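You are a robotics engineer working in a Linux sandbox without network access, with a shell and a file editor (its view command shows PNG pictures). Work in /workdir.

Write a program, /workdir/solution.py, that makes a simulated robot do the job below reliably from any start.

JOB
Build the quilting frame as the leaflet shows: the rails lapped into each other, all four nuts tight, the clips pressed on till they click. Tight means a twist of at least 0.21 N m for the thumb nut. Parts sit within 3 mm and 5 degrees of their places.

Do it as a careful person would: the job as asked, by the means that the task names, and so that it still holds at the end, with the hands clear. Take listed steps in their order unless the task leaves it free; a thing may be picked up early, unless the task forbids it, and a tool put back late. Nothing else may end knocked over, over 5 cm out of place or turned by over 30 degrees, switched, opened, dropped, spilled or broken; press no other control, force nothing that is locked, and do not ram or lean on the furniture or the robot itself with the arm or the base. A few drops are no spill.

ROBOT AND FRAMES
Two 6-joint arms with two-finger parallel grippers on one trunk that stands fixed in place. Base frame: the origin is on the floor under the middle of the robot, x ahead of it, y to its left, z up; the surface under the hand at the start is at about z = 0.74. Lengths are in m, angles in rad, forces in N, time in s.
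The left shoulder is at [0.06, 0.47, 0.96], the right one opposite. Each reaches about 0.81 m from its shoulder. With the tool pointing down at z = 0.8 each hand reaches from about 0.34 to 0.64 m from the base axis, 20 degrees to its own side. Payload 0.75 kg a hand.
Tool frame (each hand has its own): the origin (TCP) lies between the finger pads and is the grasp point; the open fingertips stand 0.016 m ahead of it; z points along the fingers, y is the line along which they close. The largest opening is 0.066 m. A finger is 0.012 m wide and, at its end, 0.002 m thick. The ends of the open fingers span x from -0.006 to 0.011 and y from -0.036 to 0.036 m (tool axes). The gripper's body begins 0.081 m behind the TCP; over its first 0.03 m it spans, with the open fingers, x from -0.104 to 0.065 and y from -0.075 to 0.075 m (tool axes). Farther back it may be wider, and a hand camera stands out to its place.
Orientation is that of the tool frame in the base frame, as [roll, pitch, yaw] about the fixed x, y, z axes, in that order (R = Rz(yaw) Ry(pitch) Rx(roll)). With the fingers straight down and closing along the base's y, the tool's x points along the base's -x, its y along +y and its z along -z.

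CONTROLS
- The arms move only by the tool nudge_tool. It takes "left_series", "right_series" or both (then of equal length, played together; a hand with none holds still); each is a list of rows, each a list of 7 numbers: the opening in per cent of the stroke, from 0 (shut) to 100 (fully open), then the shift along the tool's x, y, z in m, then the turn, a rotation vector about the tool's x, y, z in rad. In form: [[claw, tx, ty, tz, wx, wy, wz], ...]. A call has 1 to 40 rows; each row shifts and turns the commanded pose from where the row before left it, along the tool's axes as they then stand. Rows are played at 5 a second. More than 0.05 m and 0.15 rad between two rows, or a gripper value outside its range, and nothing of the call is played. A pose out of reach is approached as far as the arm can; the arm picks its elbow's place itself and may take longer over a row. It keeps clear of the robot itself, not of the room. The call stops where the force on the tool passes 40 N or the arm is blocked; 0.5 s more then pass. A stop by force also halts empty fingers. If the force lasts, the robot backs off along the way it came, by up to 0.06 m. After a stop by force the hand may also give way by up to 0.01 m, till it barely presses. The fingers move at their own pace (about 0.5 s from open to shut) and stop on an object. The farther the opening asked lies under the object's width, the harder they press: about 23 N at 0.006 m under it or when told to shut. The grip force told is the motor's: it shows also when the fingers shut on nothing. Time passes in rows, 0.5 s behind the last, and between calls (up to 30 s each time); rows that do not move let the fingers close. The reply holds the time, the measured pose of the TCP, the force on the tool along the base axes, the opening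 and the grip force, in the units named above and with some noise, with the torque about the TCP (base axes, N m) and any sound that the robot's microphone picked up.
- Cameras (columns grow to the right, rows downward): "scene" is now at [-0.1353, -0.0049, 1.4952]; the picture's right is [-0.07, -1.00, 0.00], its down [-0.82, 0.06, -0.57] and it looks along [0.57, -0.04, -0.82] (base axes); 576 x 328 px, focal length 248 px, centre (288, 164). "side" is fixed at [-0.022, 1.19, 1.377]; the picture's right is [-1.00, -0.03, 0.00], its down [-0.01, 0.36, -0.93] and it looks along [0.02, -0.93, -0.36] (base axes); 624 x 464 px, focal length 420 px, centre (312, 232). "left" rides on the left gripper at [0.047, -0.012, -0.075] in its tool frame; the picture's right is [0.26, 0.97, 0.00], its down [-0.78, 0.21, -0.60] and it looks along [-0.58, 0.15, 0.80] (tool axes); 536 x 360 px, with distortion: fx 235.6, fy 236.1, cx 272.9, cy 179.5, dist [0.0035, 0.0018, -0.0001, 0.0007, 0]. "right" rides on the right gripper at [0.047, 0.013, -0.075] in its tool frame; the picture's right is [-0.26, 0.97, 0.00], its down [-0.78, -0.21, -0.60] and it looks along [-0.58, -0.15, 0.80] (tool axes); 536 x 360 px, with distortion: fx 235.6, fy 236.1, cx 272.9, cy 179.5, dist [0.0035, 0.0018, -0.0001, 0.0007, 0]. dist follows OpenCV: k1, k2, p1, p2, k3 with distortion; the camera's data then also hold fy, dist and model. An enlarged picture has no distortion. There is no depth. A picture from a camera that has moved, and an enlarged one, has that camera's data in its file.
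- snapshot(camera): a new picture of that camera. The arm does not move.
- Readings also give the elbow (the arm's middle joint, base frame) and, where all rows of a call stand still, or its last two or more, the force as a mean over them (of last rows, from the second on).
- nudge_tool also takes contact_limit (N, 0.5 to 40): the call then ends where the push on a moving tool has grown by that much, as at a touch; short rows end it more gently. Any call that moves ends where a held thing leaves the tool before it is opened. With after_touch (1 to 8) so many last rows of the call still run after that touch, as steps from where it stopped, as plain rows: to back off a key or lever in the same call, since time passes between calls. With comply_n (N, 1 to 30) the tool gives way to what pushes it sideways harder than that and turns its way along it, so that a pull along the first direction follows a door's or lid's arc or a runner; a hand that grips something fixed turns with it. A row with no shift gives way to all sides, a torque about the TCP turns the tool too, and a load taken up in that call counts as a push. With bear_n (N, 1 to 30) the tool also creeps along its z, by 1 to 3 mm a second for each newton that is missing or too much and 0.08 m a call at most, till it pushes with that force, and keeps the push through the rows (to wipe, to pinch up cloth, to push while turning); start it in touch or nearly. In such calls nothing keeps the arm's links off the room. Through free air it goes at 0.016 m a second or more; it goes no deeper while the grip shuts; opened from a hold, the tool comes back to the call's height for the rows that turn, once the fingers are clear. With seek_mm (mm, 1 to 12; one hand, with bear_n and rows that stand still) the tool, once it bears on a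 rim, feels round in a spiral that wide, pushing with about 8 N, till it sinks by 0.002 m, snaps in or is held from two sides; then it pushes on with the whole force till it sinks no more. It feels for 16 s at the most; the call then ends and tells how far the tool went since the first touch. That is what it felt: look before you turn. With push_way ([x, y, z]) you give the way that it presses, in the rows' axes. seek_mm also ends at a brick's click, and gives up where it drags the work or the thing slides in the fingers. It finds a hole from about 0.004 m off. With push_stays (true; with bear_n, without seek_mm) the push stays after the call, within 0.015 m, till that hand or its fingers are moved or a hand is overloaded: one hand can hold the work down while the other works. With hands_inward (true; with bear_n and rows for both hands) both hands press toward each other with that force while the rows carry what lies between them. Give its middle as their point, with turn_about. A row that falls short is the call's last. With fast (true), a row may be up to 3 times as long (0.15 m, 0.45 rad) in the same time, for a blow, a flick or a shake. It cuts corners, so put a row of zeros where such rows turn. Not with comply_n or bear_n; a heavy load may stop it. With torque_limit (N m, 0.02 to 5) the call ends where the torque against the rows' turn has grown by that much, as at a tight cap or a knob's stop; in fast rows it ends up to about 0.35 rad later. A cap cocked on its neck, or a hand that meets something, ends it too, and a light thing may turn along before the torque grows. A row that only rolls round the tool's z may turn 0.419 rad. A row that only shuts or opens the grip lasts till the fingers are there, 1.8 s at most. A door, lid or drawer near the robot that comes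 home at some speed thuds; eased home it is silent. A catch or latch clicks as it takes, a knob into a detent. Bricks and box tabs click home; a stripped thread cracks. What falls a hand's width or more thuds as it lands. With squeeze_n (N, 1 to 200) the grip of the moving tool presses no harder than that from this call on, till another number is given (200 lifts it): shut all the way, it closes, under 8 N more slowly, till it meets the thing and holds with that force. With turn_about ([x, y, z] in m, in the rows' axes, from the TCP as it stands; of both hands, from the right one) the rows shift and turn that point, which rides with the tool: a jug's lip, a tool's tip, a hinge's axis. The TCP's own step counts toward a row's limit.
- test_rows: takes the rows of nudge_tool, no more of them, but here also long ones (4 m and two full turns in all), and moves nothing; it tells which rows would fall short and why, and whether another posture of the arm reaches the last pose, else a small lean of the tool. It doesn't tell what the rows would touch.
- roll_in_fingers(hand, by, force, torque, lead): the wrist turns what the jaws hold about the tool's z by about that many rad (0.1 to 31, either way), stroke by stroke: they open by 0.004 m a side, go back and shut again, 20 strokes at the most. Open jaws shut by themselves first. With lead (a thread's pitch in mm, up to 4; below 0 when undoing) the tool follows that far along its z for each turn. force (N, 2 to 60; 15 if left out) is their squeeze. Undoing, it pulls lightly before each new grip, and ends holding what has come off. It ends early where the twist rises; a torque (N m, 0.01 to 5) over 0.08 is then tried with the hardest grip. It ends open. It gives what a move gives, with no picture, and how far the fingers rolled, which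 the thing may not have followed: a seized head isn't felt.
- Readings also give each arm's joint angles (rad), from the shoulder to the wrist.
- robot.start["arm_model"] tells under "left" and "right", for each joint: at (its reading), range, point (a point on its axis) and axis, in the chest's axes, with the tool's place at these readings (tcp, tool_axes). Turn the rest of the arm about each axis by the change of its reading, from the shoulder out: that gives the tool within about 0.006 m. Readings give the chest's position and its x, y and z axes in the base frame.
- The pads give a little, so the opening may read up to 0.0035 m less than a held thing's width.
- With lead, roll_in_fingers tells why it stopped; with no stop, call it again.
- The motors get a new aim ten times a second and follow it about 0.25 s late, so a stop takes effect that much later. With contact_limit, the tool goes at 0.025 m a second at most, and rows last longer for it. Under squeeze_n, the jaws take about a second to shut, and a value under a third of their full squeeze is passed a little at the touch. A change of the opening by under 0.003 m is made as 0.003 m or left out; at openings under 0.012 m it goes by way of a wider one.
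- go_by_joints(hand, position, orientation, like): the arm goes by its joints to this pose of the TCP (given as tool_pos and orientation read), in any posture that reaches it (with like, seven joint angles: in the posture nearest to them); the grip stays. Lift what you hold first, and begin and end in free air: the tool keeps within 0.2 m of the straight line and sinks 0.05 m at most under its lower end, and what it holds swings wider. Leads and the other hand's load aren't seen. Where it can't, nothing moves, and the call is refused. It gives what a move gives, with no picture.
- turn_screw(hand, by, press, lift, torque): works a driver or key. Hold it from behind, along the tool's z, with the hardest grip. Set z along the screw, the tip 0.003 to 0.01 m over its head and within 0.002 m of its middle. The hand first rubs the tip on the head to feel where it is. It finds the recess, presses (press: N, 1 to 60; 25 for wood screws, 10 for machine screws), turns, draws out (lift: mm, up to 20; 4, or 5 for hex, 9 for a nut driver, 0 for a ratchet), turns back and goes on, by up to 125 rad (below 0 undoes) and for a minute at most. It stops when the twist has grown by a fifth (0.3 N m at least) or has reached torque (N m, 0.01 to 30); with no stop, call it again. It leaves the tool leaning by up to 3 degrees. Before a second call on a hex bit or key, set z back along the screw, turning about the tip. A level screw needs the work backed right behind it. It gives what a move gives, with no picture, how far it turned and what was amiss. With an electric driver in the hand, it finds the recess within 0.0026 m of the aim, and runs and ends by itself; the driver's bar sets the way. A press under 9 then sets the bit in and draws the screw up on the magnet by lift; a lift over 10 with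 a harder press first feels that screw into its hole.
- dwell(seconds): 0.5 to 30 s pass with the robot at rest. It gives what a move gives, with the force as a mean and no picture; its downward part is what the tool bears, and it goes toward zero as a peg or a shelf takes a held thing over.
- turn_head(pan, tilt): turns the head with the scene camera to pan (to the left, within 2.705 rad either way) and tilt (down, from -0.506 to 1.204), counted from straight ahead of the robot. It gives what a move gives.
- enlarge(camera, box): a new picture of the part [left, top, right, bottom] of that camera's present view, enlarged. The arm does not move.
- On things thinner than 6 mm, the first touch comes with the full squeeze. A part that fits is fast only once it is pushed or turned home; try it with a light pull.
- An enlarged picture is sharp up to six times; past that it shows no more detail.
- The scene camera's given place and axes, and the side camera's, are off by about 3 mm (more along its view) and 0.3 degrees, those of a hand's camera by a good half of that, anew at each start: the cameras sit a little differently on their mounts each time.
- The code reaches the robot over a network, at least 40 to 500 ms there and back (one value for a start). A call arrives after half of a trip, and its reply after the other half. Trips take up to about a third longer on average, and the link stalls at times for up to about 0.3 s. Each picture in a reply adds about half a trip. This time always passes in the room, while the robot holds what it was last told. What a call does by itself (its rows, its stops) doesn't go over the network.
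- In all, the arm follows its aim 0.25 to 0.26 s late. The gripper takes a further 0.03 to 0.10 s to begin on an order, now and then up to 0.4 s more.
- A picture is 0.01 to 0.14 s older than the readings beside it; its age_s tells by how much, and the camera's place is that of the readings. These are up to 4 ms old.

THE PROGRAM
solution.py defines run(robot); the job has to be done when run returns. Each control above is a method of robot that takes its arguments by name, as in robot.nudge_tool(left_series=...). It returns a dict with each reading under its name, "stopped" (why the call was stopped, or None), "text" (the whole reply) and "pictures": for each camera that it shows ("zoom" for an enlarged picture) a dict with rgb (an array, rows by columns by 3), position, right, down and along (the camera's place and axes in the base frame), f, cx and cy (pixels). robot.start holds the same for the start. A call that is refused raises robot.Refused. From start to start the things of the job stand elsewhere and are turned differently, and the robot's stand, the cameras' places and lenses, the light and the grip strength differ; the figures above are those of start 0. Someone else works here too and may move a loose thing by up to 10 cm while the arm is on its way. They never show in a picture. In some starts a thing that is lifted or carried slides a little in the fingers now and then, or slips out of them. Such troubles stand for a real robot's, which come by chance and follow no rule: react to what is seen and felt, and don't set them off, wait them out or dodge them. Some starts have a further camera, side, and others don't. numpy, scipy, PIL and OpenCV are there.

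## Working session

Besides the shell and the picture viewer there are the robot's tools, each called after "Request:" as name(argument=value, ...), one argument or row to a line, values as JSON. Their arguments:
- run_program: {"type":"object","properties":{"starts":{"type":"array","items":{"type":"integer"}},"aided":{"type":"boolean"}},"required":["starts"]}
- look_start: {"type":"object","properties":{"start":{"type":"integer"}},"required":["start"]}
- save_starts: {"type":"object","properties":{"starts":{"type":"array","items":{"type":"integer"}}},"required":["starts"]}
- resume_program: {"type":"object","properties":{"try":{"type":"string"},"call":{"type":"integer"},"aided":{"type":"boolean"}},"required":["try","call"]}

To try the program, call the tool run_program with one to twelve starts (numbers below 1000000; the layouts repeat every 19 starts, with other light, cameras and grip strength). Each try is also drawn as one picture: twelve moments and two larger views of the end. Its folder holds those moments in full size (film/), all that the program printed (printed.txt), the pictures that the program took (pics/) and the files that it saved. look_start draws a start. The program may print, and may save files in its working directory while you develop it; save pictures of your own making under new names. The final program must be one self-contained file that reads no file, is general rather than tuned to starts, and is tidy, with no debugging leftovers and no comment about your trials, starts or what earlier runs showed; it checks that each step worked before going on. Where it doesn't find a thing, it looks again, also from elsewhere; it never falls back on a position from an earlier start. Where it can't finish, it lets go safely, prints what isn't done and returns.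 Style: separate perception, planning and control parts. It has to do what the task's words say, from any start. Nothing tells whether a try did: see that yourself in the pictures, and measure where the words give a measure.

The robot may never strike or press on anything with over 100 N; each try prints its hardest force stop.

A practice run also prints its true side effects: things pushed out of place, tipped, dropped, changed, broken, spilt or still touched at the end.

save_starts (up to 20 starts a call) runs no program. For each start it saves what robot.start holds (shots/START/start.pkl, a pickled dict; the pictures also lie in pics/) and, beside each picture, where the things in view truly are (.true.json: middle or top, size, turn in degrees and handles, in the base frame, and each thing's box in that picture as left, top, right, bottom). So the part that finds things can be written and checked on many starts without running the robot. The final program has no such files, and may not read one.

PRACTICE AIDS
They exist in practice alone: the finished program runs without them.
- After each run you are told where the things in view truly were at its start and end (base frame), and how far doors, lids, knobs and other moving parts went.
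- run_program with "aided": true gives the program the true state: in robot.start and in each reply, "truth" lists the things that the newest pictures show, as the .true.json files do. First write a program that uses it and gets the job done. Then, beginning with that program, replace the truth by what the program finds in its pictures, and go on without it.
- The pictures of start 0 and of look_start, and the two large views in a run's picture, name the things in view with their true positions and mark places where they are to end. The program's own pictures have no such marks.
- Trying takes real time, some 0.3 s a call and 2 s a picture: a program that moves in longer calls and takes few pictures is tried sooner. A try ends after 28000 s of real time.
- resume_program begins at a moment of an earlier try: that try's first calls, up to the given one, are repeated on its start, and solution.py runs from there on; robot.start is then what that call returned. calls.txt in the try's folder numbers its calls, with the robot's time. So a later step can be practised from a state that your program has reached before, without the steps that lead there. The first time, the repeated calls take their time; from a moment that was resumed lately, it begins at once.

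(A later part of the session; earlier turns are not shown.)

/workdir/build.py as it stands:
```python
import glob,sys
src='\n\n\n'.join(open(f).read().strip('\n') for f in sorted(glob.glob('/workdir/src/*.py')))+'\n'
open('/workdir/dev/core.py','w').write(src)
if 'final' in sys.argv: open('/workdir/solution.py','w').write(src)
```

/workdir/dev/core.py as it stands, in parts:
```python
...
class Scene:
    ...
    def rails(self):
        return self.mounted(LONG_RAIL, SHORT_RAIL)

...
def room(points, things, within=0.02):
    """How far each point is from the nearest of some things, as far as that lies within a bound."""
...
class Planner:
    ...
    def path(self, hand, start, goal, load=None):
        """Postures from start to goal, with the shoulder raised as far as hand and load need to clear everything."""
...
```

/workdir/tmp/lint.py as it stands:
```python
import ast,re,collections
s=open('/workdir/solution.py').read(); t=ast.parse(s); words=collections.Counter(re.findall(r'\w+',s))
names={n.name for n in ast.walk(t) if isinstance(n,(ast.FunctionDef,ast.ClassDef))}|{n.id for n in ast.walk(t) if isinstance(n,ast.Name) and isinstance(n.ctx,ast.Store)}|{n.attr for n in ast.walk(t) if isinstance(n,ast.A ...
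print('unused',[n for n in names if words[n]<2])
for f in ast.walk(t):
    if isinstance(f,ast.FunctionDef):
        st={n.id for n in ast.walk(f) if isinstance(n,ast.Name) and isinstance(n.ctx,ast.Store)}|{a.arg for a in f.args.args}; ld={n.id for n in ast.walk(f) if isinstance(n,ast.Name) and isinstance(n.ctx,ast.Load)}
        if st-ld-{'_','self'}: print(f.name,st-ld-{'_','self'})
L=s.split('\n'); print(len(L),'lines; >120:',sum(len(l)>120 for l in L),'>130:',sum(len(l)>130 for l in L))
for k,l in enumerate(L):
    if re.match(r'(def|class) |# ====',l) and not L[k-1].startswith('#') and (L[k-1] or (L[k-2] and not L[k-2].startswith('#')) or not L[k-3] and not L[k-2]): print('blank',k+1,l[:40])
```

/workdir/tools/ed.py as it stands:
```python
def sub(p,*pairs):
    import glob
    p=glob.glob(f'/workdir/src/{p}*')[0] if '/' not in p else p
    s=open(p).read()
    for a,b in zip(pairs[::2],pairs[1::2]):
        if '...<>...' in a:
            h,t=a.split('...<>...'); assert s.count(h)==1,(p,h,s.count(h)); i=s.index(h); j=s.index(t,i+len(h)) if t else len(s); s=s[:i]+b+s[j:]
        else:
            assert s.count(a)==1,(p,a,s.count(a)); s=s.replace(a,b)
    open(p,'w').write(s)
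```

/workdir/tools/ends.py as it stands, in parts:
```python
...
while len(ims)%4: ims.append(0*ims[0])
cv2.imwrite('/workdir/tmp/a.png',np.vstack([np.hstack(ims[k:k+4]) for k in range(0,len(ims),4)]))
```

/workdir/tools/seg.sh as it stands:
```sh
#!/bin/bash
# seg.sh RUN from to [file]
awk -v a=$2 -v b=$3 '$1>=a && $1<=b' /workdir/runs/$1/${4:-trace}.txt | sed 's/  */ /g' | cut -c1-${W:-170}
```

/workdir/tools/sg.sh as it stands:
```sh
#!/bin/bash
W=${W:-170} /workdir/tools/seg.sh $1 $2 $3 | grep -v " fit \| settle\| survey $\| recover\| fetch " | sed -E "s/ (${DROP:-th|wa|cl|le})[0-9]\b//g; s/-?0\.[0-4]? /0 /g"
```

```bash
cd /workdir; cat > /tmp/e.py <<'E'
import sys; sys.path.insert(0,'/workdir/tools')
from ed import sub
sub('42_','room(borne, self.rails(), 0.03)','room(borne, self.rails(), 0.05)')
sub('70_','attempt == 14','attempt == 20')
E
python3 /tmp/e.py; python3 build.py
grep -h "inspect: False" runs/041_*/trace.txt runs/035_*/trace.txt | wc -l; for f in runs/041_*/trace.txt; do awk -v f=${f:14:3} '/== fill/{k=$5" "$6} /inspect:/{ if (k ~ /short/ || $0 ~ /False/) {$2=""; print f,substr(k,1,6),$0}}' $f | cut -c1-125; done
```

```text
3
573 short  518  inspect: False [-0.1 -0.2 4. ] true-belief [2. 0.1 2. ] z0.819 tilt3 yaw-92.0
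573 short  541  inspect: True [ 0.2 -0.1 -0.4] true-belief [ 1.7 -0.4 1.4] z0.82 tilt0 yaw-93.0
573 short  584  inspect: True [ 0.5 -0.5 -0.3] true-belief [2. 1. 1.3] z0.82 tilt0 yaw-93.0
575 short  395  inspect: True [ 0.2 -0.5 -0.4] true-belief [ 2.3 -8.3 1.3] z0.82 tilt0 yaw-171.0
575 short  435  inspect: True [ 0.2 0.8 -0.2] true-belief [ 3.7 -8.2 1.3] z0.82 tilt0 yaw-171.0
576 short  608  inspect: True [0.8 0.8 0.1] true-belief [ 1.6 -1.7 1. ] z0.82 tilt0 yaw174.0
576 short  649  inspect: True [ 0.5 0.6 -0.1] true-belief [ 1.1 -2. 1.4] z0.82 tilt0 yaw175.0
578 short  401  inspect: True [ 0.7 0.7 -0.2] true-belief [2.7 4.5 1.1] z0.82 tilt0 yaw-1.0
578 short  445  inspect: True [ 0.1 0.5 -0.2] true-belief [2.4 4.6 1. ] z0.82 tilt0 yaw-1.0
580 short  518  inspect: True [ 0.4 -0.1 -0.3] true-belief [-4.3 2.9 1. ] z0.82 tilt0 yaw-1.0
580 short  602  inspect: True [-0.7 -0.9 -0. ] true-belief [-4.6 2.5 0.7] z0.82 tilt0 yaw-1.0
581 short  446  inspect: True [-0.1 -0.2 -0.1] true-belief [-0.8 2.4 0.8] z0.82 tilt0 yaw-174.0
581 short  493  inspect: True [ 0.1 0.4 -0. ] true-belief [-1.1 1.5 0.5] z0.82 tilt0 yaw6.0
583 short  437  inspect: True [-0.3 -0.2 -0.3] true-belief [1.7 2.8 1.1] z0.82 tilt0 yaw-169.0
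583 short  492  inspect: True [-0.4 -0.3 -0.1] true-belief [0.9 2.5 0.8] z0.82 tilt0 yaw11.0
587 short  410  inspect: True [-0.3 -0.6 0.2] true-belief [-4.8 -1.1 0.9] z0.82 tilt0 yaw-90.0
587 short  448  inspect: True [ 0.6 -0.7 0.1] true-belief [-5. -1.1 1.1] z0.82 tilt0 yaw89.0
588 short  432  inspect: True [-0.1 -0.2 -0.2] true-belief [0.8 0.5 1. ] z0.82 tilt0 yaw2.0
588 short  489  inspect: True [-0.9 -0.8 -0.1] true-belief [ 0.2 -0.4 1.3] z0.82 tilt0 yaw2.0
600 short  484  inspect: True [-0.1 0.2 -0.3] true-belief [ 0.3 -4.7 1.3] z0.82 tilt0 yaw3.0
600 short  529  inspect: True [0.2 0.2 0. ] true-belief [ 0.7 -4. 0.5] z0.82 tilt0 yaw2.0
607 short  436  inspect: True [-0.8 0.4 -0.2] true-belief [ 5.9 -2. 1. ] z0.82 tilt0 yaw3.0
607 short  483  inspect: True [-0.4 -0.4 -0.2] true-belief [ 5.6 -2. 1.4] z0.82 tilt0 yaw3.0
```

```bash
cd /workdir && for f in 00_head 10_kin 20_shapes 30_belief 35_fit 38_overview 40_scene; do diff -U0 tmp/src_033/$f.py src/$f.py | grep '^+' ; done; sed -n 1,32p src/00_head.py; grep -hn "#" src/0*.py src/1*.py src/2*.py src/3*.py src/40*.py | sed 's/.*#/#/' | grep -v "====" 
```

```text
+++ src/20_shapes.py	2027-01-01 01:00:49.375714370 +0000
+        self.height, self.small, self.long = self.extent[2], self.extent.max() < 0.05, self.extent[0] > 0.1
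+    def variant(self, T, random):
+        """A pose in which the thing looks much as it does at T; a rail may be slid along itself and rolled over."""
+        T = T @ pose(self.middle)
+        if self.long:
+            T = T @ pose(X * random.normal(0, 0.015), random.choice(self.rests))
+        return moved(T, random.normal(0, self.doubt(T, 2, 5))) @ pose(-self.middle)
+
+        bores += [Bore(2.7, 16, 1, (s * 23.4, 0))]      # a tack shows as a dark spot, like a hole
+++ src/35_fit.py	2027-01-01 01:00:49.375998420 +0000
+            spacing = np.clip(7 * size(eye) / view.focal[0], 0.0012, 0.004) * (2 if body.kind.long else 1)
+    """Corrects the belief by outlines in a picture; gives the evidence for the bodies, or else for the fingers."""
+    for owner, amount, found in zip(bodies or outline.owners, sought, outline.sum(worth * edges.agree)):
+            evidence.sought[owner], evidence.found[owner] = amount, found
"""Builds the quilting frame: legs, long rails, short rails, washers, thumb nuts, clips."""
import collections
import contextlib
import itertools
import re

import cv2
import numpy as np
from scipy import ndimage
from scipy.linalg import block_diag
from scipy.spatial.transform import Rotation

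MM = 0.001
DEG = np.pi / 180
X, Y, Z = np.eye(3)


class Trouble(Exception):
    """A step didn't turn out as planned."""


class Slipped(Trouble):
    """A load has left the fingers."""


# ======================================================================================
# Geometry
# ======================================================================================

def first(items):
    return items[0]

# Geometry
# The kit: shapes of its parts, each with its origin in the middle of its underside
# A tone lists the ways in which a surface's log colour may stand out from what lies beside it.
# a tack shows as a dark spot, like a hole
# Perception: one Kalman filter holds the errors of arms and cameras and the parts' poses
# the joints' zeros
# their gains
# lean of their axes
# sag of shoulder and elbow
# the shoulder's place
# A finger, in mm from its pad: convex pieces that hide things, and clean edges with their outward side.
# Log of red by green, of green by blue and of green, each less that of the table top: mean and spread.
```

```bash
cd /workdir && for r in 573 588 576; do n=$(grep "TROUBLE the \(base\|thumb nut\)" runs/041_start$r/trace.txt | awk '{print $1}'); for k in $n; do echo "== $r $k"; W=130 tools/sg.sh 041_start$r $((k-5)) $k | tail -5; done; done
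```

```text
== 573 127
 123 256 pick: in hand [-0.5 0 0 0 -0.5 0.1]
 123 256 bring_over leg@[110 75.] 
 126 263 look ba3 lo9 lo9 sh9 sh9 | leg7 [ 0 0 0 0 0 0 ]
 127 263 look ba3 lo9 lo9 sh9 sh9 | base0 [ 0 0 0 0 0 -0.]
 127 263 TROUBLE the base isn't seen where it should be
== 573 1058
1057 1546 ! ['stopped in row 7 (right hand): the held thing left the tool; the commanded '] [0.7, 0.2, -1.5]
1058 1547 TROUBLE the thumb nut has left the fingers
== 588 1260
1260 1974 look | thumb nut15 [0 0 0 0 0 0.]
1260 1974 TROUBLE the thumb nut isn't seen where it should be
== 576 1005
1004 1826 ! ['stopped in row 7 (right hand): the held thing left the tool; the commanded '] [0.3, -0.8, 0.4]
1005 1827 TROUBLE the thumb nut has left the fingers
```

```bash
cd /workdir; python3 build.py final; python3 tmp/lint.py; diff solution.py tmp/solution_v3.py; cp solution.py tmp/solution_v4.py; timeout 550 python3 tmp/smoke.py 4 0.01 2>&1 | tail -1
```

```text
unused ['run']
2432 lines; >120: 0 >130: 0
1093c1093
<         if kind in KIT and room(borne, self.rails(), 0.05).min() < middle[2] - bottom + 0.002:
---
>         if kind in KIT and room(borne, self.rails(), 0.03).min() < middle[2] - bottom + 0.002:
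2371c2371
<                 if attempt == 20:
---
>                 if attempt == 14:
The frame is built. The nuts took 0.38, 0.38, 0.38, 0.38 N m; 4 clips were heard to click.
```

Request:
run_program(
  starts=[760,761,763,765,766,768,770,771,773,776,777,778],
)

```text
start 760: the program ran to its end; ended at 2363 s after 1686 calls; force stops 0; side effects: none; picture: runs/042_start760/film.png
truly, at the start (base frame, m): frame base middle [0.5, -0.099, 0.797], turned -17.0 degrees; long rail middle [0.536, 0.098, 0.757], turned 4.0 degrees; short rail middle [0.528, 0.206, 0.757], turned 4.0 degrees; long rail middle [0.532, 0.152, 0.757], turned 4.0 degrees; short rail middle [0.524, 0.26, 0.757], turned 4.0 degrees; turned leg middle [0.594, -0.307, 0.778], turned 92.0 degrees; turned leg middle [0.6, -0.36, 0.778], turned 92.0 degrees; washer middle [0.462, -0.373, 0.757], turned -90.0 degrees; turned leg middle [0.628, -0.423, 0.778], turned 119.0 degrees; washer middle [0.462, -0.427, 0.757], turned -90.0 degrees; turned leg middle [0.587, -0.504, 0.778], turned 117.0 degrees; washer middle [0.462, -0.481, 0.757], turned -90.0 degrees; thumb nut middle [0.517, -0.318, 0.756], turned -76.0 degrees; quilt clip middle [0.369, -0.292, 0.756], turned 112.0 degrees; thumb nut middle [0.537, -0.373, 0.756], turned -90.0 degrees; quilt clip middle [0.387, -0.373, 0.756], turned 0.0 degrees
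truly, at the end (base frame, m): frame base middle [0.42, -0.119, 0.797], turned -12.0 degrees; long rail middle [0.406, -0.192, 0.829], turned -11.0 degrees; short rail middle [0.313, -0.097, 0.829], turned -101.0 degrees; long rail middle [0.435, -0.045, 0.829], turned -12.0 degrees; short rail middle [0.528, -0.14, 0.829], turned -101.0 degrees; turned leg middle [0.328, -0.023, 0.79], turned 128.0 degrees; washer middle [0.543, -0.067, 0.838], turned -131.0 degrees; turned leg middle [0.513, -0.214, 0.79], turned 98.0 degrees; washer middle [0.513, -0.214, 0.838], turned -129.0 degrees; turned leg middle [0.543, -0.067, 0.79], turned 176.0 degrees; washer middle [0.297, -0.17, 0.838], turned -49.0 degrees; turned leg middle [0.298, -0.17, 0.79], turned 159.0 degrees; washer middle [0.327, -0.023, 0.838], turned -31.0 degrees; thumb nut middle [0.513, -0.214, 0.849], turned -73.0 degrees; quilt clip middle [0.313, -0.097, 0.83], turned 79.0 degrees; thumb nut middle [0.543, -0.067, 0.849], turned -118.0 degrees
The frame is built. The nuts took 0.40, 0.35, 0.35, 0.36 N m; 4 clips were heard to click.

start 761: the program ran to its end; ended at 2512 s after 1645 calls; force stops 0; side effects: none; picture: runs/042_start761/film.png
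truly, at the start (base frame, m): frame base middle [0.429, -0.016, 0.797], turned 2.0 degrees; long rail middle [0.42, 0.212, 0.757], turned -1.0 degrees; short rail middle [0.378, 0.32, 0.757], turned 0.0 degrees; long rail middle [0.378, 0.266, 0.757], turned 0.0 degrees; short rail middle [0.318, 0.405, 0.757], turned 162.0 degrees; turned leg middle [0.512, -0.219, 0.778], turned -90.0 degrees; washer middle [0.362, -0.219, 0.757], turned -90.0 degrees; turned leg middle [0.512, -0.273, 0.778], turned -90.0 degrees; washer middle [0.362, -0.273, 0.757], turned -90.0 degrees; turned leg middle [0.512, -0.327, 0.778], turned -90.0 degrees; washer middle [0.362, -0.327, 0.757], turned -90.0 degrees; turned leg middle [0.512, -0.406, 0.778], turned -120.0 degrees; washer middle [0.362, -0.381, 0.757], turned -90.0 degrees; thumb nut middle [0.437, -0.219, 0.756], turned -90.0 degrees; quilt clip middle [0.308, -0.199, 0.756], turned -143.0 degrees; thumb nut middle [0.437, -0.273, 0.756], turned -90.0 degrees
truly, at the end (base frame, m): frame base middle [0.348, -0.025, 0.797], turned 1.0 degrees; long rail middle [0.348, -0.1, 0.829], turned 1.0 degrees; short rail middle [0.457, -0.023, 0.829], turned -89.0 degrees; long rail middle [0.347, 0.05, 0.829], turned 1.0 degrees; short rail middle [0.238, -0.027, 0.829], turned 91.0 degrees; turned leg middle [0.456, 0.051, 0.79], turned -107.0 degrees; turned leg middle [0.459, -0.099, 0.79], turned -71.0 degrees; washer middle [0.458, -0.099, 0.838], turned -28.0 degrees; turned leg middle [0.237, 0.048, 0.79], turned -42.0 degrees; washer middle [0.237, 0.048, 0.838], turned -121.0 degrees; turned leg middle [0.239, -0.102, 0.79], turned -57.0 degrees; washer middle [0.239, -0.102, 0.838], turned -51.0 degrees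; thumb nut middle [0.457, 0.051, 0.849], turned -44.0 degrees; quilt clip middle [0.348, -0.1, 0.831], turned -179.0 degrees; thumb nut middle [0.459, -0.099, 0.849], turned -55.0 degrees; quilt clip middle [0.238, -0.027, 0.83], turned 91.0 degrees
Trying again, as the base isn't seen where it should be.
The frame is built. The nuts took 0.38, 0.36, 0.34, 0.39 N m; 4 clips were heard to click.

start 763: the program ran to its end; ended at 2679 s after 1795 calls; force stops 0; side effects: none; picture: runs/042_start763/film.png
truly, at the start (base frame, m): frame base middle [0.535, -0.056, 0.797], turned -13.0 degrees; long rail middle [0.505, 0.149, 0.757], turned -11.0 degrees; short rail middle [0.526, 0.255, 0.757], turned -11.0 degrees; long rail middle [0.515, 0.202, 0.757], turned -11.0 degrees; short rail middle [0.459, 0.339, 0.757], turned 167.0 degrees; turned leg middle [0.612, -0.269, 0.778], turned -90.0 degrees; washer middle [0.462, -0.269, 0.757], turned -90.0 degrees; turned leg middle [0.612, -0.323, 0.778], turned -90.0 degrees; washer middle [0.462, -0.323, 0.757], turned -90.0 degrees; turned leg middle [0.631, -0.384, 0.778], turned -63.0 degrees; washer middle [0.462, -0.377, 0.757], turned -90.0 degrees; turned leg middle [0.612, -0.431, 0.778], turned -90.0 degrees; washer middle [0.462, -0.431, 0.757], turned -90.0 degrees; thumb nut middle [0.568, -0.252, 0.756], turned -67.0 degrees; quilt clip middle [0.387, -0.269, 0.756], turned 0.0 degrees; thumb nut middle [0.516, -0.301, 0.756], turned -32.0 degrees
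truly, at the end (base frame, m): frame base middle [0.417, -0.1, 0.797], turned -5.0 degrees; long rail middle [0.423, -0.025, 0.829], turned -5.0 degrees; short rail middle [0.307, -0.09, 0.829], turned -95.0 degrees; long rail middle [0.41, -0.174, 0.829], turned 175.0 degrees; short rail middle [0.526, -0.109, 0.829], turned -95.0 degrees; turned leg middle [0.314, -0.016, 0.79], turned -58.0 degrees; washer middle [0.533, -0.035, 0.838], turned -134.0 degrees; turned leg middle [0.533, -0.035, 0.79], turned -123.0 degrees; washer middle [0.519, -0.184, 0.838], turned -106.0 degrees; turned leg middle [0.301, -0.164, 0.79], turned -13.0 degrees; washer middle [0.301, -0.164, 0.838], turned -55.0 degrees; turned leg middle [0.52, -0.184, 0.79], turned -54.0 degrees; washer middle [0.313, -0.015, 0.838], turned -46.0 degrees; thumb nut middle [0.533, -0.035, 0.849], turned -85.0 degrees; quilt clip middle [0.41, -0.174, 0.831], turned -5.0 degrees; thumb nut middle [0.519, -0.184, 0.849], turned -21.0 degrees
Trying again, as the short rail has left the fingers.
The frame is built. The nuts took 0.39, 0.37, 0.37, 0.36 N m; 4 clips were heard to click.

start 765: the program ran to its end; ended at 2663 s after 1633 calls; force stops 0; side effects: none; picture: runs/042_start765/film.png
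truly, at the start (base frame, m): frame base middle [0.421, -0.102, 0.797], turned -81.0 degrees; long rail middle [0.401, 0.117, 0.757], turned 10.0 degrees; short rail middle [0.383, 0.223, 0.757], turned 10.0 degrees; long rail middle [0.392, 0.17, 0.757], turned 10.0 degrees; short rail middle [0.374, 0.277, 0.757], turned 10.0 degrees; turned leg middle [0.543, -0.32, 0.778], turned -73.0 degrees; washer middle [0.363, -0.319, 0.757], turned -90.0 degrees; turned leg middle [0.513, -0.373, 0.778], turned -90.0 degrees; washer middle [0.363, -0.373, 0.757], turned -90.0 degrees; turned leg middle [0.513, -0.427, 0.778], turned -90.0 degrees; washer middle [0.363, -0.427, 0.757], turned -90.0 degrees; turned leg middle [0.544, -0.476, 0.778], turned 60.0 degrees; washer middle [0.363, -0.481, 0.757], turned -90.0 degrees; thumb nut middle [0.487, -0.311, 0.756], turned -105.0 degrees; quilt clip middle [0.284, -0.306, 0.756], turned 75.0 degrees; thumb nut middle [0.468, -0.364, 0.756], turned 27.0 degrees
truly, at the end (base frame, m): frame base middle [0.415, -0.102, 0.797], turned -79.0 degrees; long rail middle [0.489, -0.089, 0.829], turned -79.0 degrees; short rail middle [0.394, 0.006, 0.829], turned -169.0 degrees; long rail middle [0.342, -0.116, 0.829], turned -79.0 degrees; short rail middle [0.436, -0.21, 0.829], turned 11.0 degrees; turned leg middle [0.468, 0.019, 0.79], turned -91.0 degrees; washer middle [0.468, 0.02, 0.838], turned -120.0 degrees; turned leg middle [0.321, -0.009, 0.79], turned -52.0 degrees; washer middle [0.51, -0.196, 0.838], turned -49.0 degrees; turned leg middle [0.51, -0.196, 0.79], turned -82.0 degrees; washer middle [0.363, -0.224, 0.838], turned -58.0 degrees; turned leg middle [0.363, -0.224, 0.79], turned 110.0 degrees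; washer middle [0.321, -0.009, 0.838], turned 82.0 degrees; thumb nut middle [0.51, -0.196, 0.849], turned -50.0 degrees; quilt clip middle [0.342, -0.116, 0.831], turned 101.0 degrees; thumb nut middle [0.468, 0.02, 0.849], turned 101.0 degrees
The frame is built. The nuts took 0.37, 0.36, 0.35, 0.35 N m; 4 clips were heard to click.

start 766: the program ran to its end; ended at 2557 s after 1739 calls; force stops 0; side effects: none; picture: runs/042_start766/film.png
truly, at the start (base frame, m): frame base middle [0.425, 0.049, 0.797], turned 103.0 degrees; long rail middle [0.4, 0.249, 0.757], turned 0.0 degrees; short rail middle [0.4, 0.357, 0.757], turned 0.0 degrees; long rail middle [0.4, 0.303, 0.757], turned 0.0 degrees; short rail middle [0.467, 0.439, 0.757], turned 176.0 degrees; turned leg middle [0.512, -0.169, 0.778], turned -90.0 degrees; washer middle [0.362, -0.169, 0.757], turned -90.0 degrees; turned leg middle [0.512, -0.223, 0.778], turned -90.0 degrees; washer middle [0.362, -0.223, 0.757], turned -90.0 degrees; turned leg middle [0.535, -0.288, 0.778], turned 156.0 degrees; washer middle [0.362, -0.277, 0.757], turned -90.0 degrees; turned leg middle [0.488, -0.327, 0.778], turned -18.0 degrees; washer middle [0.362, -0.331, 0.757], turned -90.0 degrees; thumb nut middle [0.437, -0.169, 0.756], turned -90.0 degrees; quilt clip middle [0.296, -0.148, 0.756], turned -32.0 degrees; thumb nut middle [0.418, -0.216, 0.756], turned -139.0 degrees
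truly, at the end (base frame, m): frame base middle [0.318, 0.019, 0.797], turned 84.0 degrees; long rail middle [0.393, 0.011, 0.829], turned -96.0 degrees; short rail middle [0.307, -0.091, 0.829], turned 174.0 degrees; long rail middle [0.244, 0.027, 0.829], turned -96.0 degrees; short rail middle [0.329, 0.128, 0.829], turned 174.0 degrees; turned leg middle [0.405, 0.121, 0.79], turned -22.0 degrees; washer middle [0.404, 0.12, 0.838], turned -147.0 degrees; turned leg middle [0.255, 0.136, 0.79], turned -74.0 degrees; washer middle [0.255, 0.136, 0.838], turned -147.0 degrees; turned leg middle [0.232, -0.082, 0.79], turned -160.0 degrees; washer middle [0.381, -0.098, 0.838], turned -69.0 degrees; turned leg middle [0.381, -0.098, 0.79], turned 17.0 degrees; washer middle [0.232, -0.083, 0.838], turned -49.0 degrees; thumb nut middle [0.405, 0.12, 0.849], turned -140.0 degrees; quilt clip middle [0.329, 0.128, 0.83], turned 174.0 degrees; thumb nut middle [0.256, 0.136, 0.849], turned -161.0 degrees
Trying again, as the thumb nut isn't seen from nearby.
The frame is built. The nuts took 0.38, 0.38, 0.39, 0.40 N m; 4 clips were heard to click.

start 768: the program ran to its end; ended at 2424 s after 1632 calls; force stops 0; side effects: none; picture: runs/042_start768/film.png
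truly, at the start (base frame, m): frame base middle [0.522, 0.046, 0.797], turned 99.0 degrees; long rail middle [0.45, 0.251, 0.757], turned -1.0 degrees; short rail middle [0.452, 0.359, 0.757], turned -1.0 degrees; long rail middle [0.451, 0.305, 0.757], turned -1.0 degrees; short rail middle [0.42, 0.415, 0.757], turned -6.0 degrees; turned leg middle [0.537, -0.146, 0.778], turned -171.0 degrees; washer middle [0.414, -0.168, 0.757], turned -90.0 degrees; turned leg middle [0.564, -0.221, 0.778], turned -90.0 degrees; washer middle [0.414, -0.222, 0.757], turned -90.0 degrees; turned leg middle [0.564, -0.275, 0.778], turned -90.0 degrees; washer middle [0.414, -0.276, 0.757], turned -90.0 degrees; turned leg middle [0.565, -0.329, 0.778], turned -90.0 degrees; washer middle [0.415, -0.33, 0.757], turned -90.0 degrees; thumb nut middle [0.489, -0.167, 0.756], turned -90.0 degrees; quilt clip middle [0.339, -0.168, 0.756], turned 0.0 degrees; thumb nut middle [0.489, -0.221, 0.756], turned -90.0 degrees
truly, at the end (base frame, m): frame base middle [0.328, 0.021, 0.797], turned 90.0 degrees; long rail middle [0.403, 0.021, 0.829], turned -90.0 degrees; short rail middle [0.328, -0.089, 0.829], turned 0.0 degrees; long rail middle [0.253, 0.022, 0.829], turned -90.0 degrees; short rail middle [0.328, 0.131, 0.829], turned -1.0 degrees; turned leg middle [0.253, -0.089, 0.79], turned -141.0 degrees; washer middle [0.403, 0.131, 0.838], turned -130.0 degrees; turned leg middle [0.403, 0.131, 0.79], turned -28.0 degrees; turned leg middle [0.253, 0.131, 0.79], turned 3.0 degrees; washer middle [0.403, -0.089, 0.838], turned -71.0 degrees; turned leg middle [0.403, -0.089, 0.79], turned -71.0 degrees; washer middle [0.253, -0.088, 0.838], turned -53.0 degrees; thumb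 nut middle [0.403, 0.131, 0.849], turned -120.0 degrees; quilt clip middle [0.328, -0.089, 0.83], turned 180.0 degrees; thumb nut middle [0.253, 0.131, 0.849], turned -9.0 degrees; quilt clip middle [0.328, 0.131, 0.83], turned 179.0 degrees
The frame is built. The nuts took 0.38, 0.36, 0.38, 0.35 N m; 4 clips were heard to click.

start 770: the program ran to its end; ended at 3334 s after 1933 calls; force stops 0; side effects: none; picture: runs/042_start770/film.png
truly, at the start (base frame, m): frame base middle [0.55, -0.004, 0.797], turned -103.0 degrees; long rail middle [0.596, 0.22, 0.757], turned 3.0 degrees; short rail middle [0.591, 0.328, 0.757], turned 3.0 degrees; long rail middle [0.593, 0.274, 0.757], turned 3.0 degrees; short rail middle [0.588, 0.382, 0.757], turned 3.0 degrees; turned leg middle [0.662, -0.219, 0.778], turned -90.0 degrees; washer middle [0.512, -0.219, 0.757], turned -90.0 degrees; turned leg middle [0.685, -0.275, 0.778], turned -115.0 degrees; washer middle [0.512, -0.273, 0.757], turned -90.0 degrees; turned leg middle [0.689, -0.337, 0.778], turned -70.0 degrees; washer middle [0.512, -0.327, 0.757], turned -90.0 degrees; turned leg middle [0.676, -0.407, 0.778], turned -132.0 degrees; washer middle [0.512, -0.381, 0.757], turned -90.0 degrees; thumb nut middle [0.587, -0.219, 0.756], turned -90.0 degrees; quilt clip middle [0.451, -0.22, 0.756], turned -133.0 degrees; thumb nut middle [0.587, -0.273, 0.756], turned -90.0 degrees
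truly, at the end (base frame, m): frame base middle [0.421, -0.035, 0.797], turned -89.0 degrees; long rail middle [0.495, -0.033, 0.829], turned -89.0 degrees; short rail middle [0.419, 0.076, 0.829], turned 1.0 degrees; long rail middle [0.346, -0.036, 0.829], turned -89.0 degrees; short rail middle [0.423, -0.144, 0.829], turned 1.0 degrees; turned leg middle [0.494, 0.077, 0.79], turned -36.0 degrees; turned leg middle [0.498, -0.143, 0.79], turned -112.0 degrees; washer middle [0.344, 0.074, 0.838], turned -118.0 degrees; turned leg middle [0.349, -0.146, 0.79], turned -66.0 degrees; washer middle [0.348, -0.146, 0.838], turned -60.0 degrees; turned leg middle [0.344, 0.074, 0.79], turned -96.0 degrees; washer middle [0.498, -0.143, 0.838], turned -60.0 degrees; thumb nut middle [0.344, 0.074, 0.849], turned -94.0 degrees; quilt clip middle [0.419, 0.076, 0.83], turned -179.0 degrees; thumb nut middle [0.498, -0.143, 0.849], turned -73.0 degrees; quilt clip middle [0.495, -0.033, 0.831], turned 91.0 degrees
Trying again, as the clip can't be put down as it is held.
Trying again, as the clip can't be put down as it is held.
The frame is built. The nuts took 0.36, 0.35, 0.34, 0.35 N m; 4 clips were heard to click.

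start 771: the program ran to its end; ended at 2590 s after 1686 calls; force stops 0; side effects: none; picture: runs/042_start771/film.png
truly, at the start (base frame, m): frame base middle [0.459, -0.005, 0.797], turned -80.0 degrees; long rail middle [0.445, 0.203, 0.757], turned 1.0 degrees; short rail middle [0.401, 0.325, 0.757], turned -1.0 degrees; long rail middle [0.511, 0.265, 0.757], turned -180.0 degrees; short rail middle [0.497, 0.389, 0.757], turned -2.0 degrees; turned leg middle [0.534, -0.254, 0.778], turned 175.0 degrees; washer middle [0.413, -0.219, 0.757], turned -90.0 degrees; turned leg middle [0.585, -0.271, 0.778], turned -150.0 degrees; washer middle [0.413, -0.273, 0.757], turned -90.0 degrees; turned leg middle [0.563, -0.327, 0.778], turned -90.0 degrees; washer middle [0.413, -0.327, 0.757], turned -90.0 degrees; turned leg middle [0.572, -0.399, 0.778], turned 136.0 degrees; washer middle [0.413, -0.381, 0.757], turned -90.0 degrees; thumb nut middle [0.591, -0.222, 0.756], turned 94.0 degrees; quilt clip middle [0.338, -0.219, 0.756], turned 0.0 degrees; thumb nut middle [0.488, -0.273, 0.756], turned -90.0 degrees
truly, at the end (base frame, m): frame base middle [0.346, -0.035, 0.797], turned -85.0 degrees; long rail middle [0.42, -0.028, 0.829], turned -85.0 degrees; short rail middle [0.336, 0.074, 0.829], turned 5.0 degrees; long rail middle [0.271, -0.042, 0.829], turned 95.0 degrees; short rail middle [0.356, -0.145, 0.829], turned 5.0 degrees; turned leg middle [0.431, -0.138, 0.79], turned -158.0 degrees; washer middle [0.41, 0.081, 0.838], turned -124.0 degrees; turned leg middle [0.41, 0.082, 0.79], turned -69.0 degrees; washer middle [0.26, 0.067, 0.838], turned -93.0 degrees; turned leg middle [0.261, 0.067, 0.79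], turned -47.0 degrees; washer middle [0.431, -0.137, 0.838], turned -65.0 degrees; turned leg middle [0.281, -0.152, 0.79], turned 167.0 degrees; washer middle [0.281, -0.152, 0.838], turned -45.0 degrees; thumb nut middle [0.41, 0.082, 0.849], turned 156.0 degrees; quilt clip middle [0.271, -0.042, 0.831], turned -85.0 degrees; thumb nut middle [0.431, -0.137, 0.849], turned -75.0 degrees
The frame is built. The nuts took 0.35, 0.37, 0.37, 0.41 N m; 4 clips were heard to click.

start 773: the program ran to its end; ended at 2289 s after 1607 calls; force stops 0; side effects: none; picture: runs/042_start773/film.png
truly, at the start (base frame, m): frame base middle [0.49, -0.076, 0.797], turned -90.0 degrees; long rail middle [0.536, 0.125, 0.757], turned 174.0 degrees; short rail middle [0.5, 0.257, 0.757], turned 0.0 degrees; long rail middle [0.5, 0.203, 0.757], turned 0.0 degrees; short rail middle [0.554, 0.342, 0.757], turned 168.0 degrees; turned leg middle [0.612, -0.269, 0.778], turned -90.0 degrees; washer middle [0.462, -0.269, 0.757], turned -90.0 degrees; turned leg middle [0.612, -0.323, 0.778], turned -90.0 degrees; washer middle [0.462, -0.323, 0.757], turned -90.0 degrees; turned leg middle [0.612, -0.377, 0.778], turned -90.0 degrees; washer middle [0.462, -0.377, 0.757], turned -90.0 degrees; turned leg middle [0.612, -0.431, 0.778], turned -90.0 degrees; washer middle [0.462, -0.431, 0.757], turned -90.0 degrees; thumb nut middle [0.551, -0.249, 0.756], turned 7.0 degrees; quilt clip middle [0.36, -0.271, 0.752], turned 90.0 degrees; thumb nut middle [0.537, -0.323, 0.756], turned -90.0 degrees
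truly, at the end (base frame, m): frame base middle [0.391, -0.079, 0.797], turned -80.0 degrees; long rail middle [0.464, -0.066, 0.829], turned 100.0 degrees; short rail middle [0.372, 0.03, 0.829], turned 10.0 degrees; long rail middle [0.317, -0.091, 0.829], turned -80.0 degrees; short rail middle [0.41, -0.187, 0.829], turned 10.0 degrees; turned leg middle [0.447, 0.042, 0.79], turned -27.0 degrees; washer middle [0.446, 0.042, 0.838], turned -106.0 degrees; turned leg middle [0.484, -0.174, 0.79], turned -72.0 degrees; washer middle [0.298, 0.017, 0.838], turned -70.0 degrees; turned leg middle [0.336, -0.2, 0.79], turned -63.0 degrees; washer middle [0.336, -0.2, 0.838], turned -60.0 degrees; turned leg middle [0.299, 0.017, 0.79], turned -44.0 degrees; washer middle [0.484, -0.174, 0.838], turned -61.0 degrees; thumb nut middle [0.447, 0.042, 0.849], turned -16.0 degrees; quilt clip middle [0.41, -0.187, 0.83], turned 9.0 degrees; thumb nut middle [0.336, -0.2, 0.849], turned -68.0 degrees
The frame is built. The nuts took 0.37, 0.36, 0.35, 0.36 N m; 4 clips were heard to click.

start 776: the program ran to its end; ended at 2820 s after 1950 calls; force stops 0; side effects: none; picture: runs/042_start776/film.png
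truly, at the start (base frame, m): frame base middle [0.491, 0.046, 0.797], turned 17.0 degrees; long rail middle [0.538, 0.234, 0.757], turned -3.0 degrees; short rail middle [0.542, 0.342, 0.757], turned -3.0 degrees; long rail middle [0.54, 0.288, 0.757], turned -3.0 degrees; short rail middle [0.477, 0.404, 0.757], turned 173.0 degrees; turned leg middle [0.591, -0.149, 0.778], turned -7.0 degrees; washer middle [0.462, -0.169, 0.757], turned -90.0 degrees; turned leg middle [0.612, -0.223, 0.778], turned -90.0 degrees; washer middle [0.462, -0.223, 0.757], turned -90.0 degrees; turned leg middle [0.636, -0.299, 0.778], turned -81.0 degrees; washer middle [0.462, -0.277, 0.757], turned -90.0 degrees; turned leg middle [0.591, -0.334, 0.778], turned -105.0 degrees; washer middle [0.462, -0.331, 0.757], turned -90.0 degrees; thumb nut middle [0.542, -0.157, 0.756], turned -170.0 degrees; quilt clip middle [0.365, -0.165, 0.756], turned 146.0 degrees; thumb nut middle [0.537, -0.223, 0.756], turned -90.0 degrees
truly, at the end (base frame, m): frame base middle [0.404, -0.016, 0.797], turned 3.0 degrees; long rail middle [0.4, 0.059, 0.829], turned -177.0 degrees; short rail middle [0.514, -0.01, 0.829], turned -87.0 degrees; long rail middle [0.409, -0.091, 0.829], turned -177.0 degrees; short rail middle [0.295, -0.022, 0.829], turned 94.0 degrees; turned leg middle [0.51, 0.065, 0.79], turned -31.0 degrees; washer middle [0.51, 0.065, 0.838], turned -138.0 degrees; turned leg middle [0.299, -0.097, 0.79], turned -19.0 degrees; washer middle [0.518, -0.085, 0.838], turned -138.0 degrees; turned leg middle [0.29, 0.052, 0.79], turned -50.0 degrees; washer middle [0.29, 0.053, 0.838], turned -41.0 degrees; turned leg middle [0.518, -0.085, 0.79], turned -70.0 degrees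; washer middle [0.299, -0.097, 0.838], turned -57.0 degrees; thumb nut middle [0.51, 0.065, 0.849], turned 134.0 degrees; quilt clip middle [0.4, 0.059, 0.831], turned 3.0 degrees; thumb nut middle [0.518, -0.085, 0.849], turned -105.0 degrees
Trying again, as the long rail has left the fingers.
Trying again, as the long rail has left the fingers.
Trying again, as no long rail can be brought to its place.
The frame is built. The nuts took 0.35, 0.37, 0.38, 0.36 N m; 4 clips were heard to click.

start 777: the program ran to its end; ended at 3069 s after 1789 calls; force stops 0; side effects: none; picture: runs/042_start777/film.png
truly, at the start (base frame, m): frame base middle [0.466, -0.075, 0.797], turned -169.0 degrees; long rail middle [0.435, 0.162, 0.757], turned 6.0 degrees; short rail middle [0.424, 0.27, 0.757], turned 6.0 degrees; long rail middle [0.429, 0.216, 0.757], turned 6.0 degrees; short rail middle [0.364, 0.319, 0.757], turned -166.0 degrees; turned leg middle [0.563, -0.269, 0.778], turned -90.0 degrees; washer middle [0.413, -0.269, 0.757], turned -90.0 degrees; turned leg middle [0.543, -0.312, 0.778], turned -69.0 degrees; washer middle [0.413, -0.323, 0.757], turned -90.0 degrees; turned leg middle [0.54, -0.369, 0.778], turned -61.0 degrees; washer middle [0.413, -0.377, 0.757], turned -90.0 degrees; turned leg middle [0.563, -0.431, 0.778], turned -90.0 degrees; washer middle [0.413, -0.431, 0.757], turned -90.0 degrees; thumb nut middle [0.488, -0.269, 0.756], turned -90.0 degrees; quilt clip middle [0.338, -0.269, 0.756], turned 0.0 degrees; thumb nut middle [0.488, -0.323, 0.756], turned -90.0 degrees
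truly, at the end (base frame, m): frame base middle [0.38, -0.054, 0.797], turned -175.0 degrees; long rail middle [0.386, -0.129, 0.829], turned -174.0 degrees; short rail middle [0.488, -0.043, 0.829], turned -85.0 degrees; long rail middle [0.372, 0.021, 0.829], turned 5.0 degrees; short rail middle [0.27, -0.065, 0.829], turned -84.0 degrees; turned leg middle [0.482, 0.031, 0.79], turned -94.0 degrees; washer middle [0.482, 0.031, 0.838], turned -84.0 degrees; turned leg middle [0.263, 0.01, 0.79], turned -24.0 degrees; washer middle [0.496, -0.118, 0.838], turned -134.0 degrees; turned leg middle [0.496, -0.118, 0.79], turned -33.0 degrees; washer middle [0.277, -0.139, 0.838], turned -43.0 degrees; turned leg middle [0.277, -0.14, 0.79], turned -44.0 degrees; washer middle [0.263, 0.01, 0.838], turned -36.0 degrees; thumb nut middle [0.482, 0.031, 0.849], turned -33.0 degrees; quilt clip middle [0.386, -0.129, 0.831], turned 6.0 degrees; thumb nut middle [0.496, -0.118, 0.849], turned -80.0 degrees
Trying again, as the washer isn't seen at its place.
The frame is built. The nuts took 0.39, 0.38, 0.37, 0.35 N m; 4 clips were heard to click.

start 778: the program ran to its end; ended at 2976 s after 1625 calls; force stops 0; side effects: none; picture: runs/042_start778/film.png
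truly, at the start (base frame, m): frame base middle [0.457, -0.003, 0.797], turned 83.0 degrees; long rail middle [0.436, 0.199, 0.757], turned 3.0 degrees; short rail middle [0.432, 0.307, 0.757], turned 3.0 degrees; long rail middle [0.434, 0.253, 0.757], turned 3.0 degrees; short rail middle [0.404, 0.366, 0.757], turned 8.0 degrees; turned leg middle [0.512, -0.219, 0.778], turned -90.0 degrees; washer middle [0.362, -0.219, 0.757], turned -90.0 degrees; turned leg middle [0.512, -0.273, 0.778], turned -90.0 degrees; washer middle [0.362, -0.273, 0.757], turned -90.0 degrees; turned leg middle [0.512, -0.327, 0.778], turned -90.0 degrees; washer middle [0.362, -0.327, 0.757], turned -90.0 degrees; turned leg middle [0.512, -0.381, 0.778], turned -90.0 degrees; washer middle [0.362, -0.381, 0.757], turned -90.0 degrees; thumb nut middle [0.437, -0.219, 0.756], turned -90.0 degrees; quilt clip middle [0.305, -0.217, 0.756], turned -11.0 degrees; thumb nut middle [0.468, -0.268, 0.756], turned 35.0 degrees
truly, at the end (base frame, m): frame base middle [0.323, -0.029, 0.797], turned 93.0 degrees; long rail middle [0.398, -0.025, 0.829], turned -87.0 degrees; short rail middle [0.317, 0.081, 0.829], turned 3.0 degrees; long rail middle [0.248, -0.032, 0.829], turned -87.0 degrees; short rail middle [0.329, -0.139, 0.829], turned 3.0 degrees; turned leg middle [0.393, 0.084, 0.79], turned -105.0 degrees; washer middle [0.393, 0.085, 0.838], turned -150.0 degrees; turned leg middle [0.243, 0.077, 0.79], turned -83.0 degrees; washer middle [0.243, 0.077, 0.838], turned -87.0 degrees; turned leg middle [0.254, -0.143, 0.79], turned -60.0 degrees; washer middle [0.255, -0.143, 0.838], turned -61.0 degrees; turned leg middle [0.404, -0.135, 0.79], turned -69.0 degrees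; washer middle [0.404, -0.135, 0.838], turned -67.0 degrees; thumb nut middle [0.243, 0.077, 0.849], turned -103.0 degrees; quilt clip middle [0.248, -0.032, 0.831], turned -87.0 degrees; thumb nut middle [0.392, 0.085, 0.849], turned 3.0 degrees
Trying again, as the thumb nut isn't seen where it should be.
The frame is built. The nuts took 0.37, 0.35, 0.41, 0.40 N m; 4 clips were heard to click.
```

```bash
cd /workdir; cmp solution.py tmp/solution_v4.py && cmp solution.py runs/042_start778/solution.py && echo same; grep -nE "open\(|^import|^from|pickle|truth" solution.py; ls runs/042_start760/film; python3 - <<'E'
import glob,cv2,numpy as np
ims=[]
for d in sorted(glob.glob('/workdir/runs/042_start*')):
    big=cv2.imread(d+'/film.png')[618:982,:640]; m=(big[...,0]>230)&(big[...,2]>230)&(big[...,1]<60); ys,xs=np.nonzero(m)
    im=cv2.imread(sorted(glob.glob(d+'/film/*'))[11]); s=im.shape[1]/640
    c=(s*float(xs.min()+xs.max())/2,s*float(ys.min()+ys.max())/2)
    a=cv2.resize(cv2.getRectSubPix(im,(int(120*s),int(104*s)),c),(375,325),interpolation=cv2.INTER_CUBIC)
    cv2.putText(a,d[-3:],(4,20),0,.7,(255,255,255),2); ims.append(a)
cv2.imwrite('/workdir/tmp/a.png',np.vstack([np.hstack(ims[k:k+4]) for k in range(0,12,4)]))
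E
```

```text
same
2:import collections
3:import contextlib
4:import itertools
5:import re
7:import cv2
8:import numpy as np
9:from scipy import ndimage
10:from scipy.linalg import block_diag
11:from scipy.spatial.transform import Rotation
00_0s.png
01_56s.png
02_114s.png
03_225s.png
04_354s.png
05_553s.png
06_804s.png
07_992s.png
08_1224s.png
09_1586s.png
10_1951s.png
11_2363s.png
```

View /workdir/tmp/a.png

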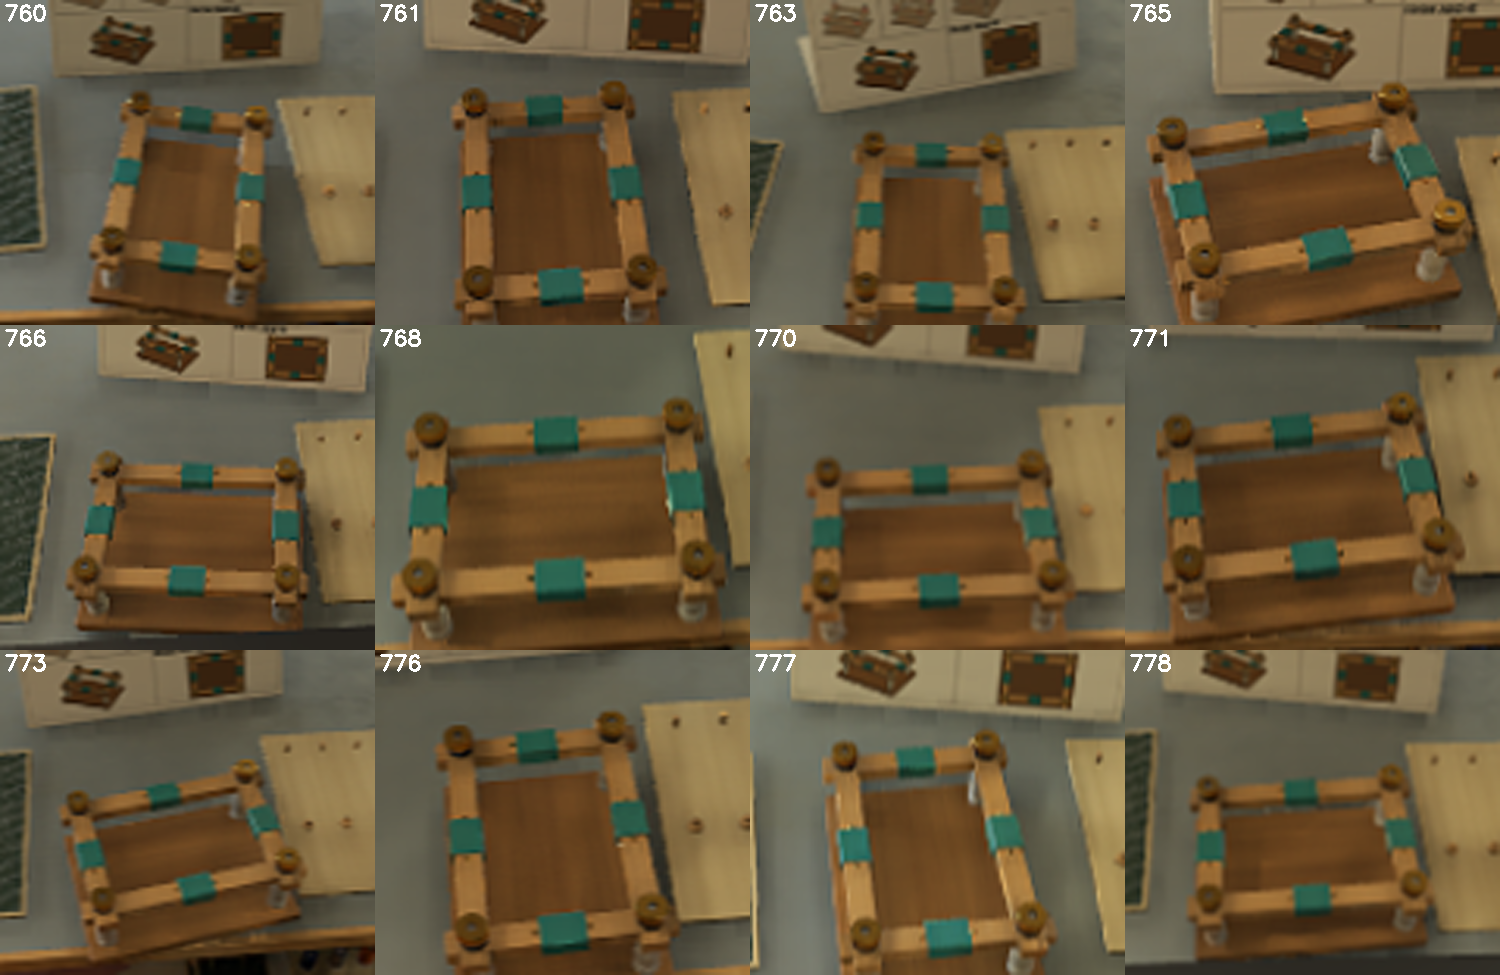

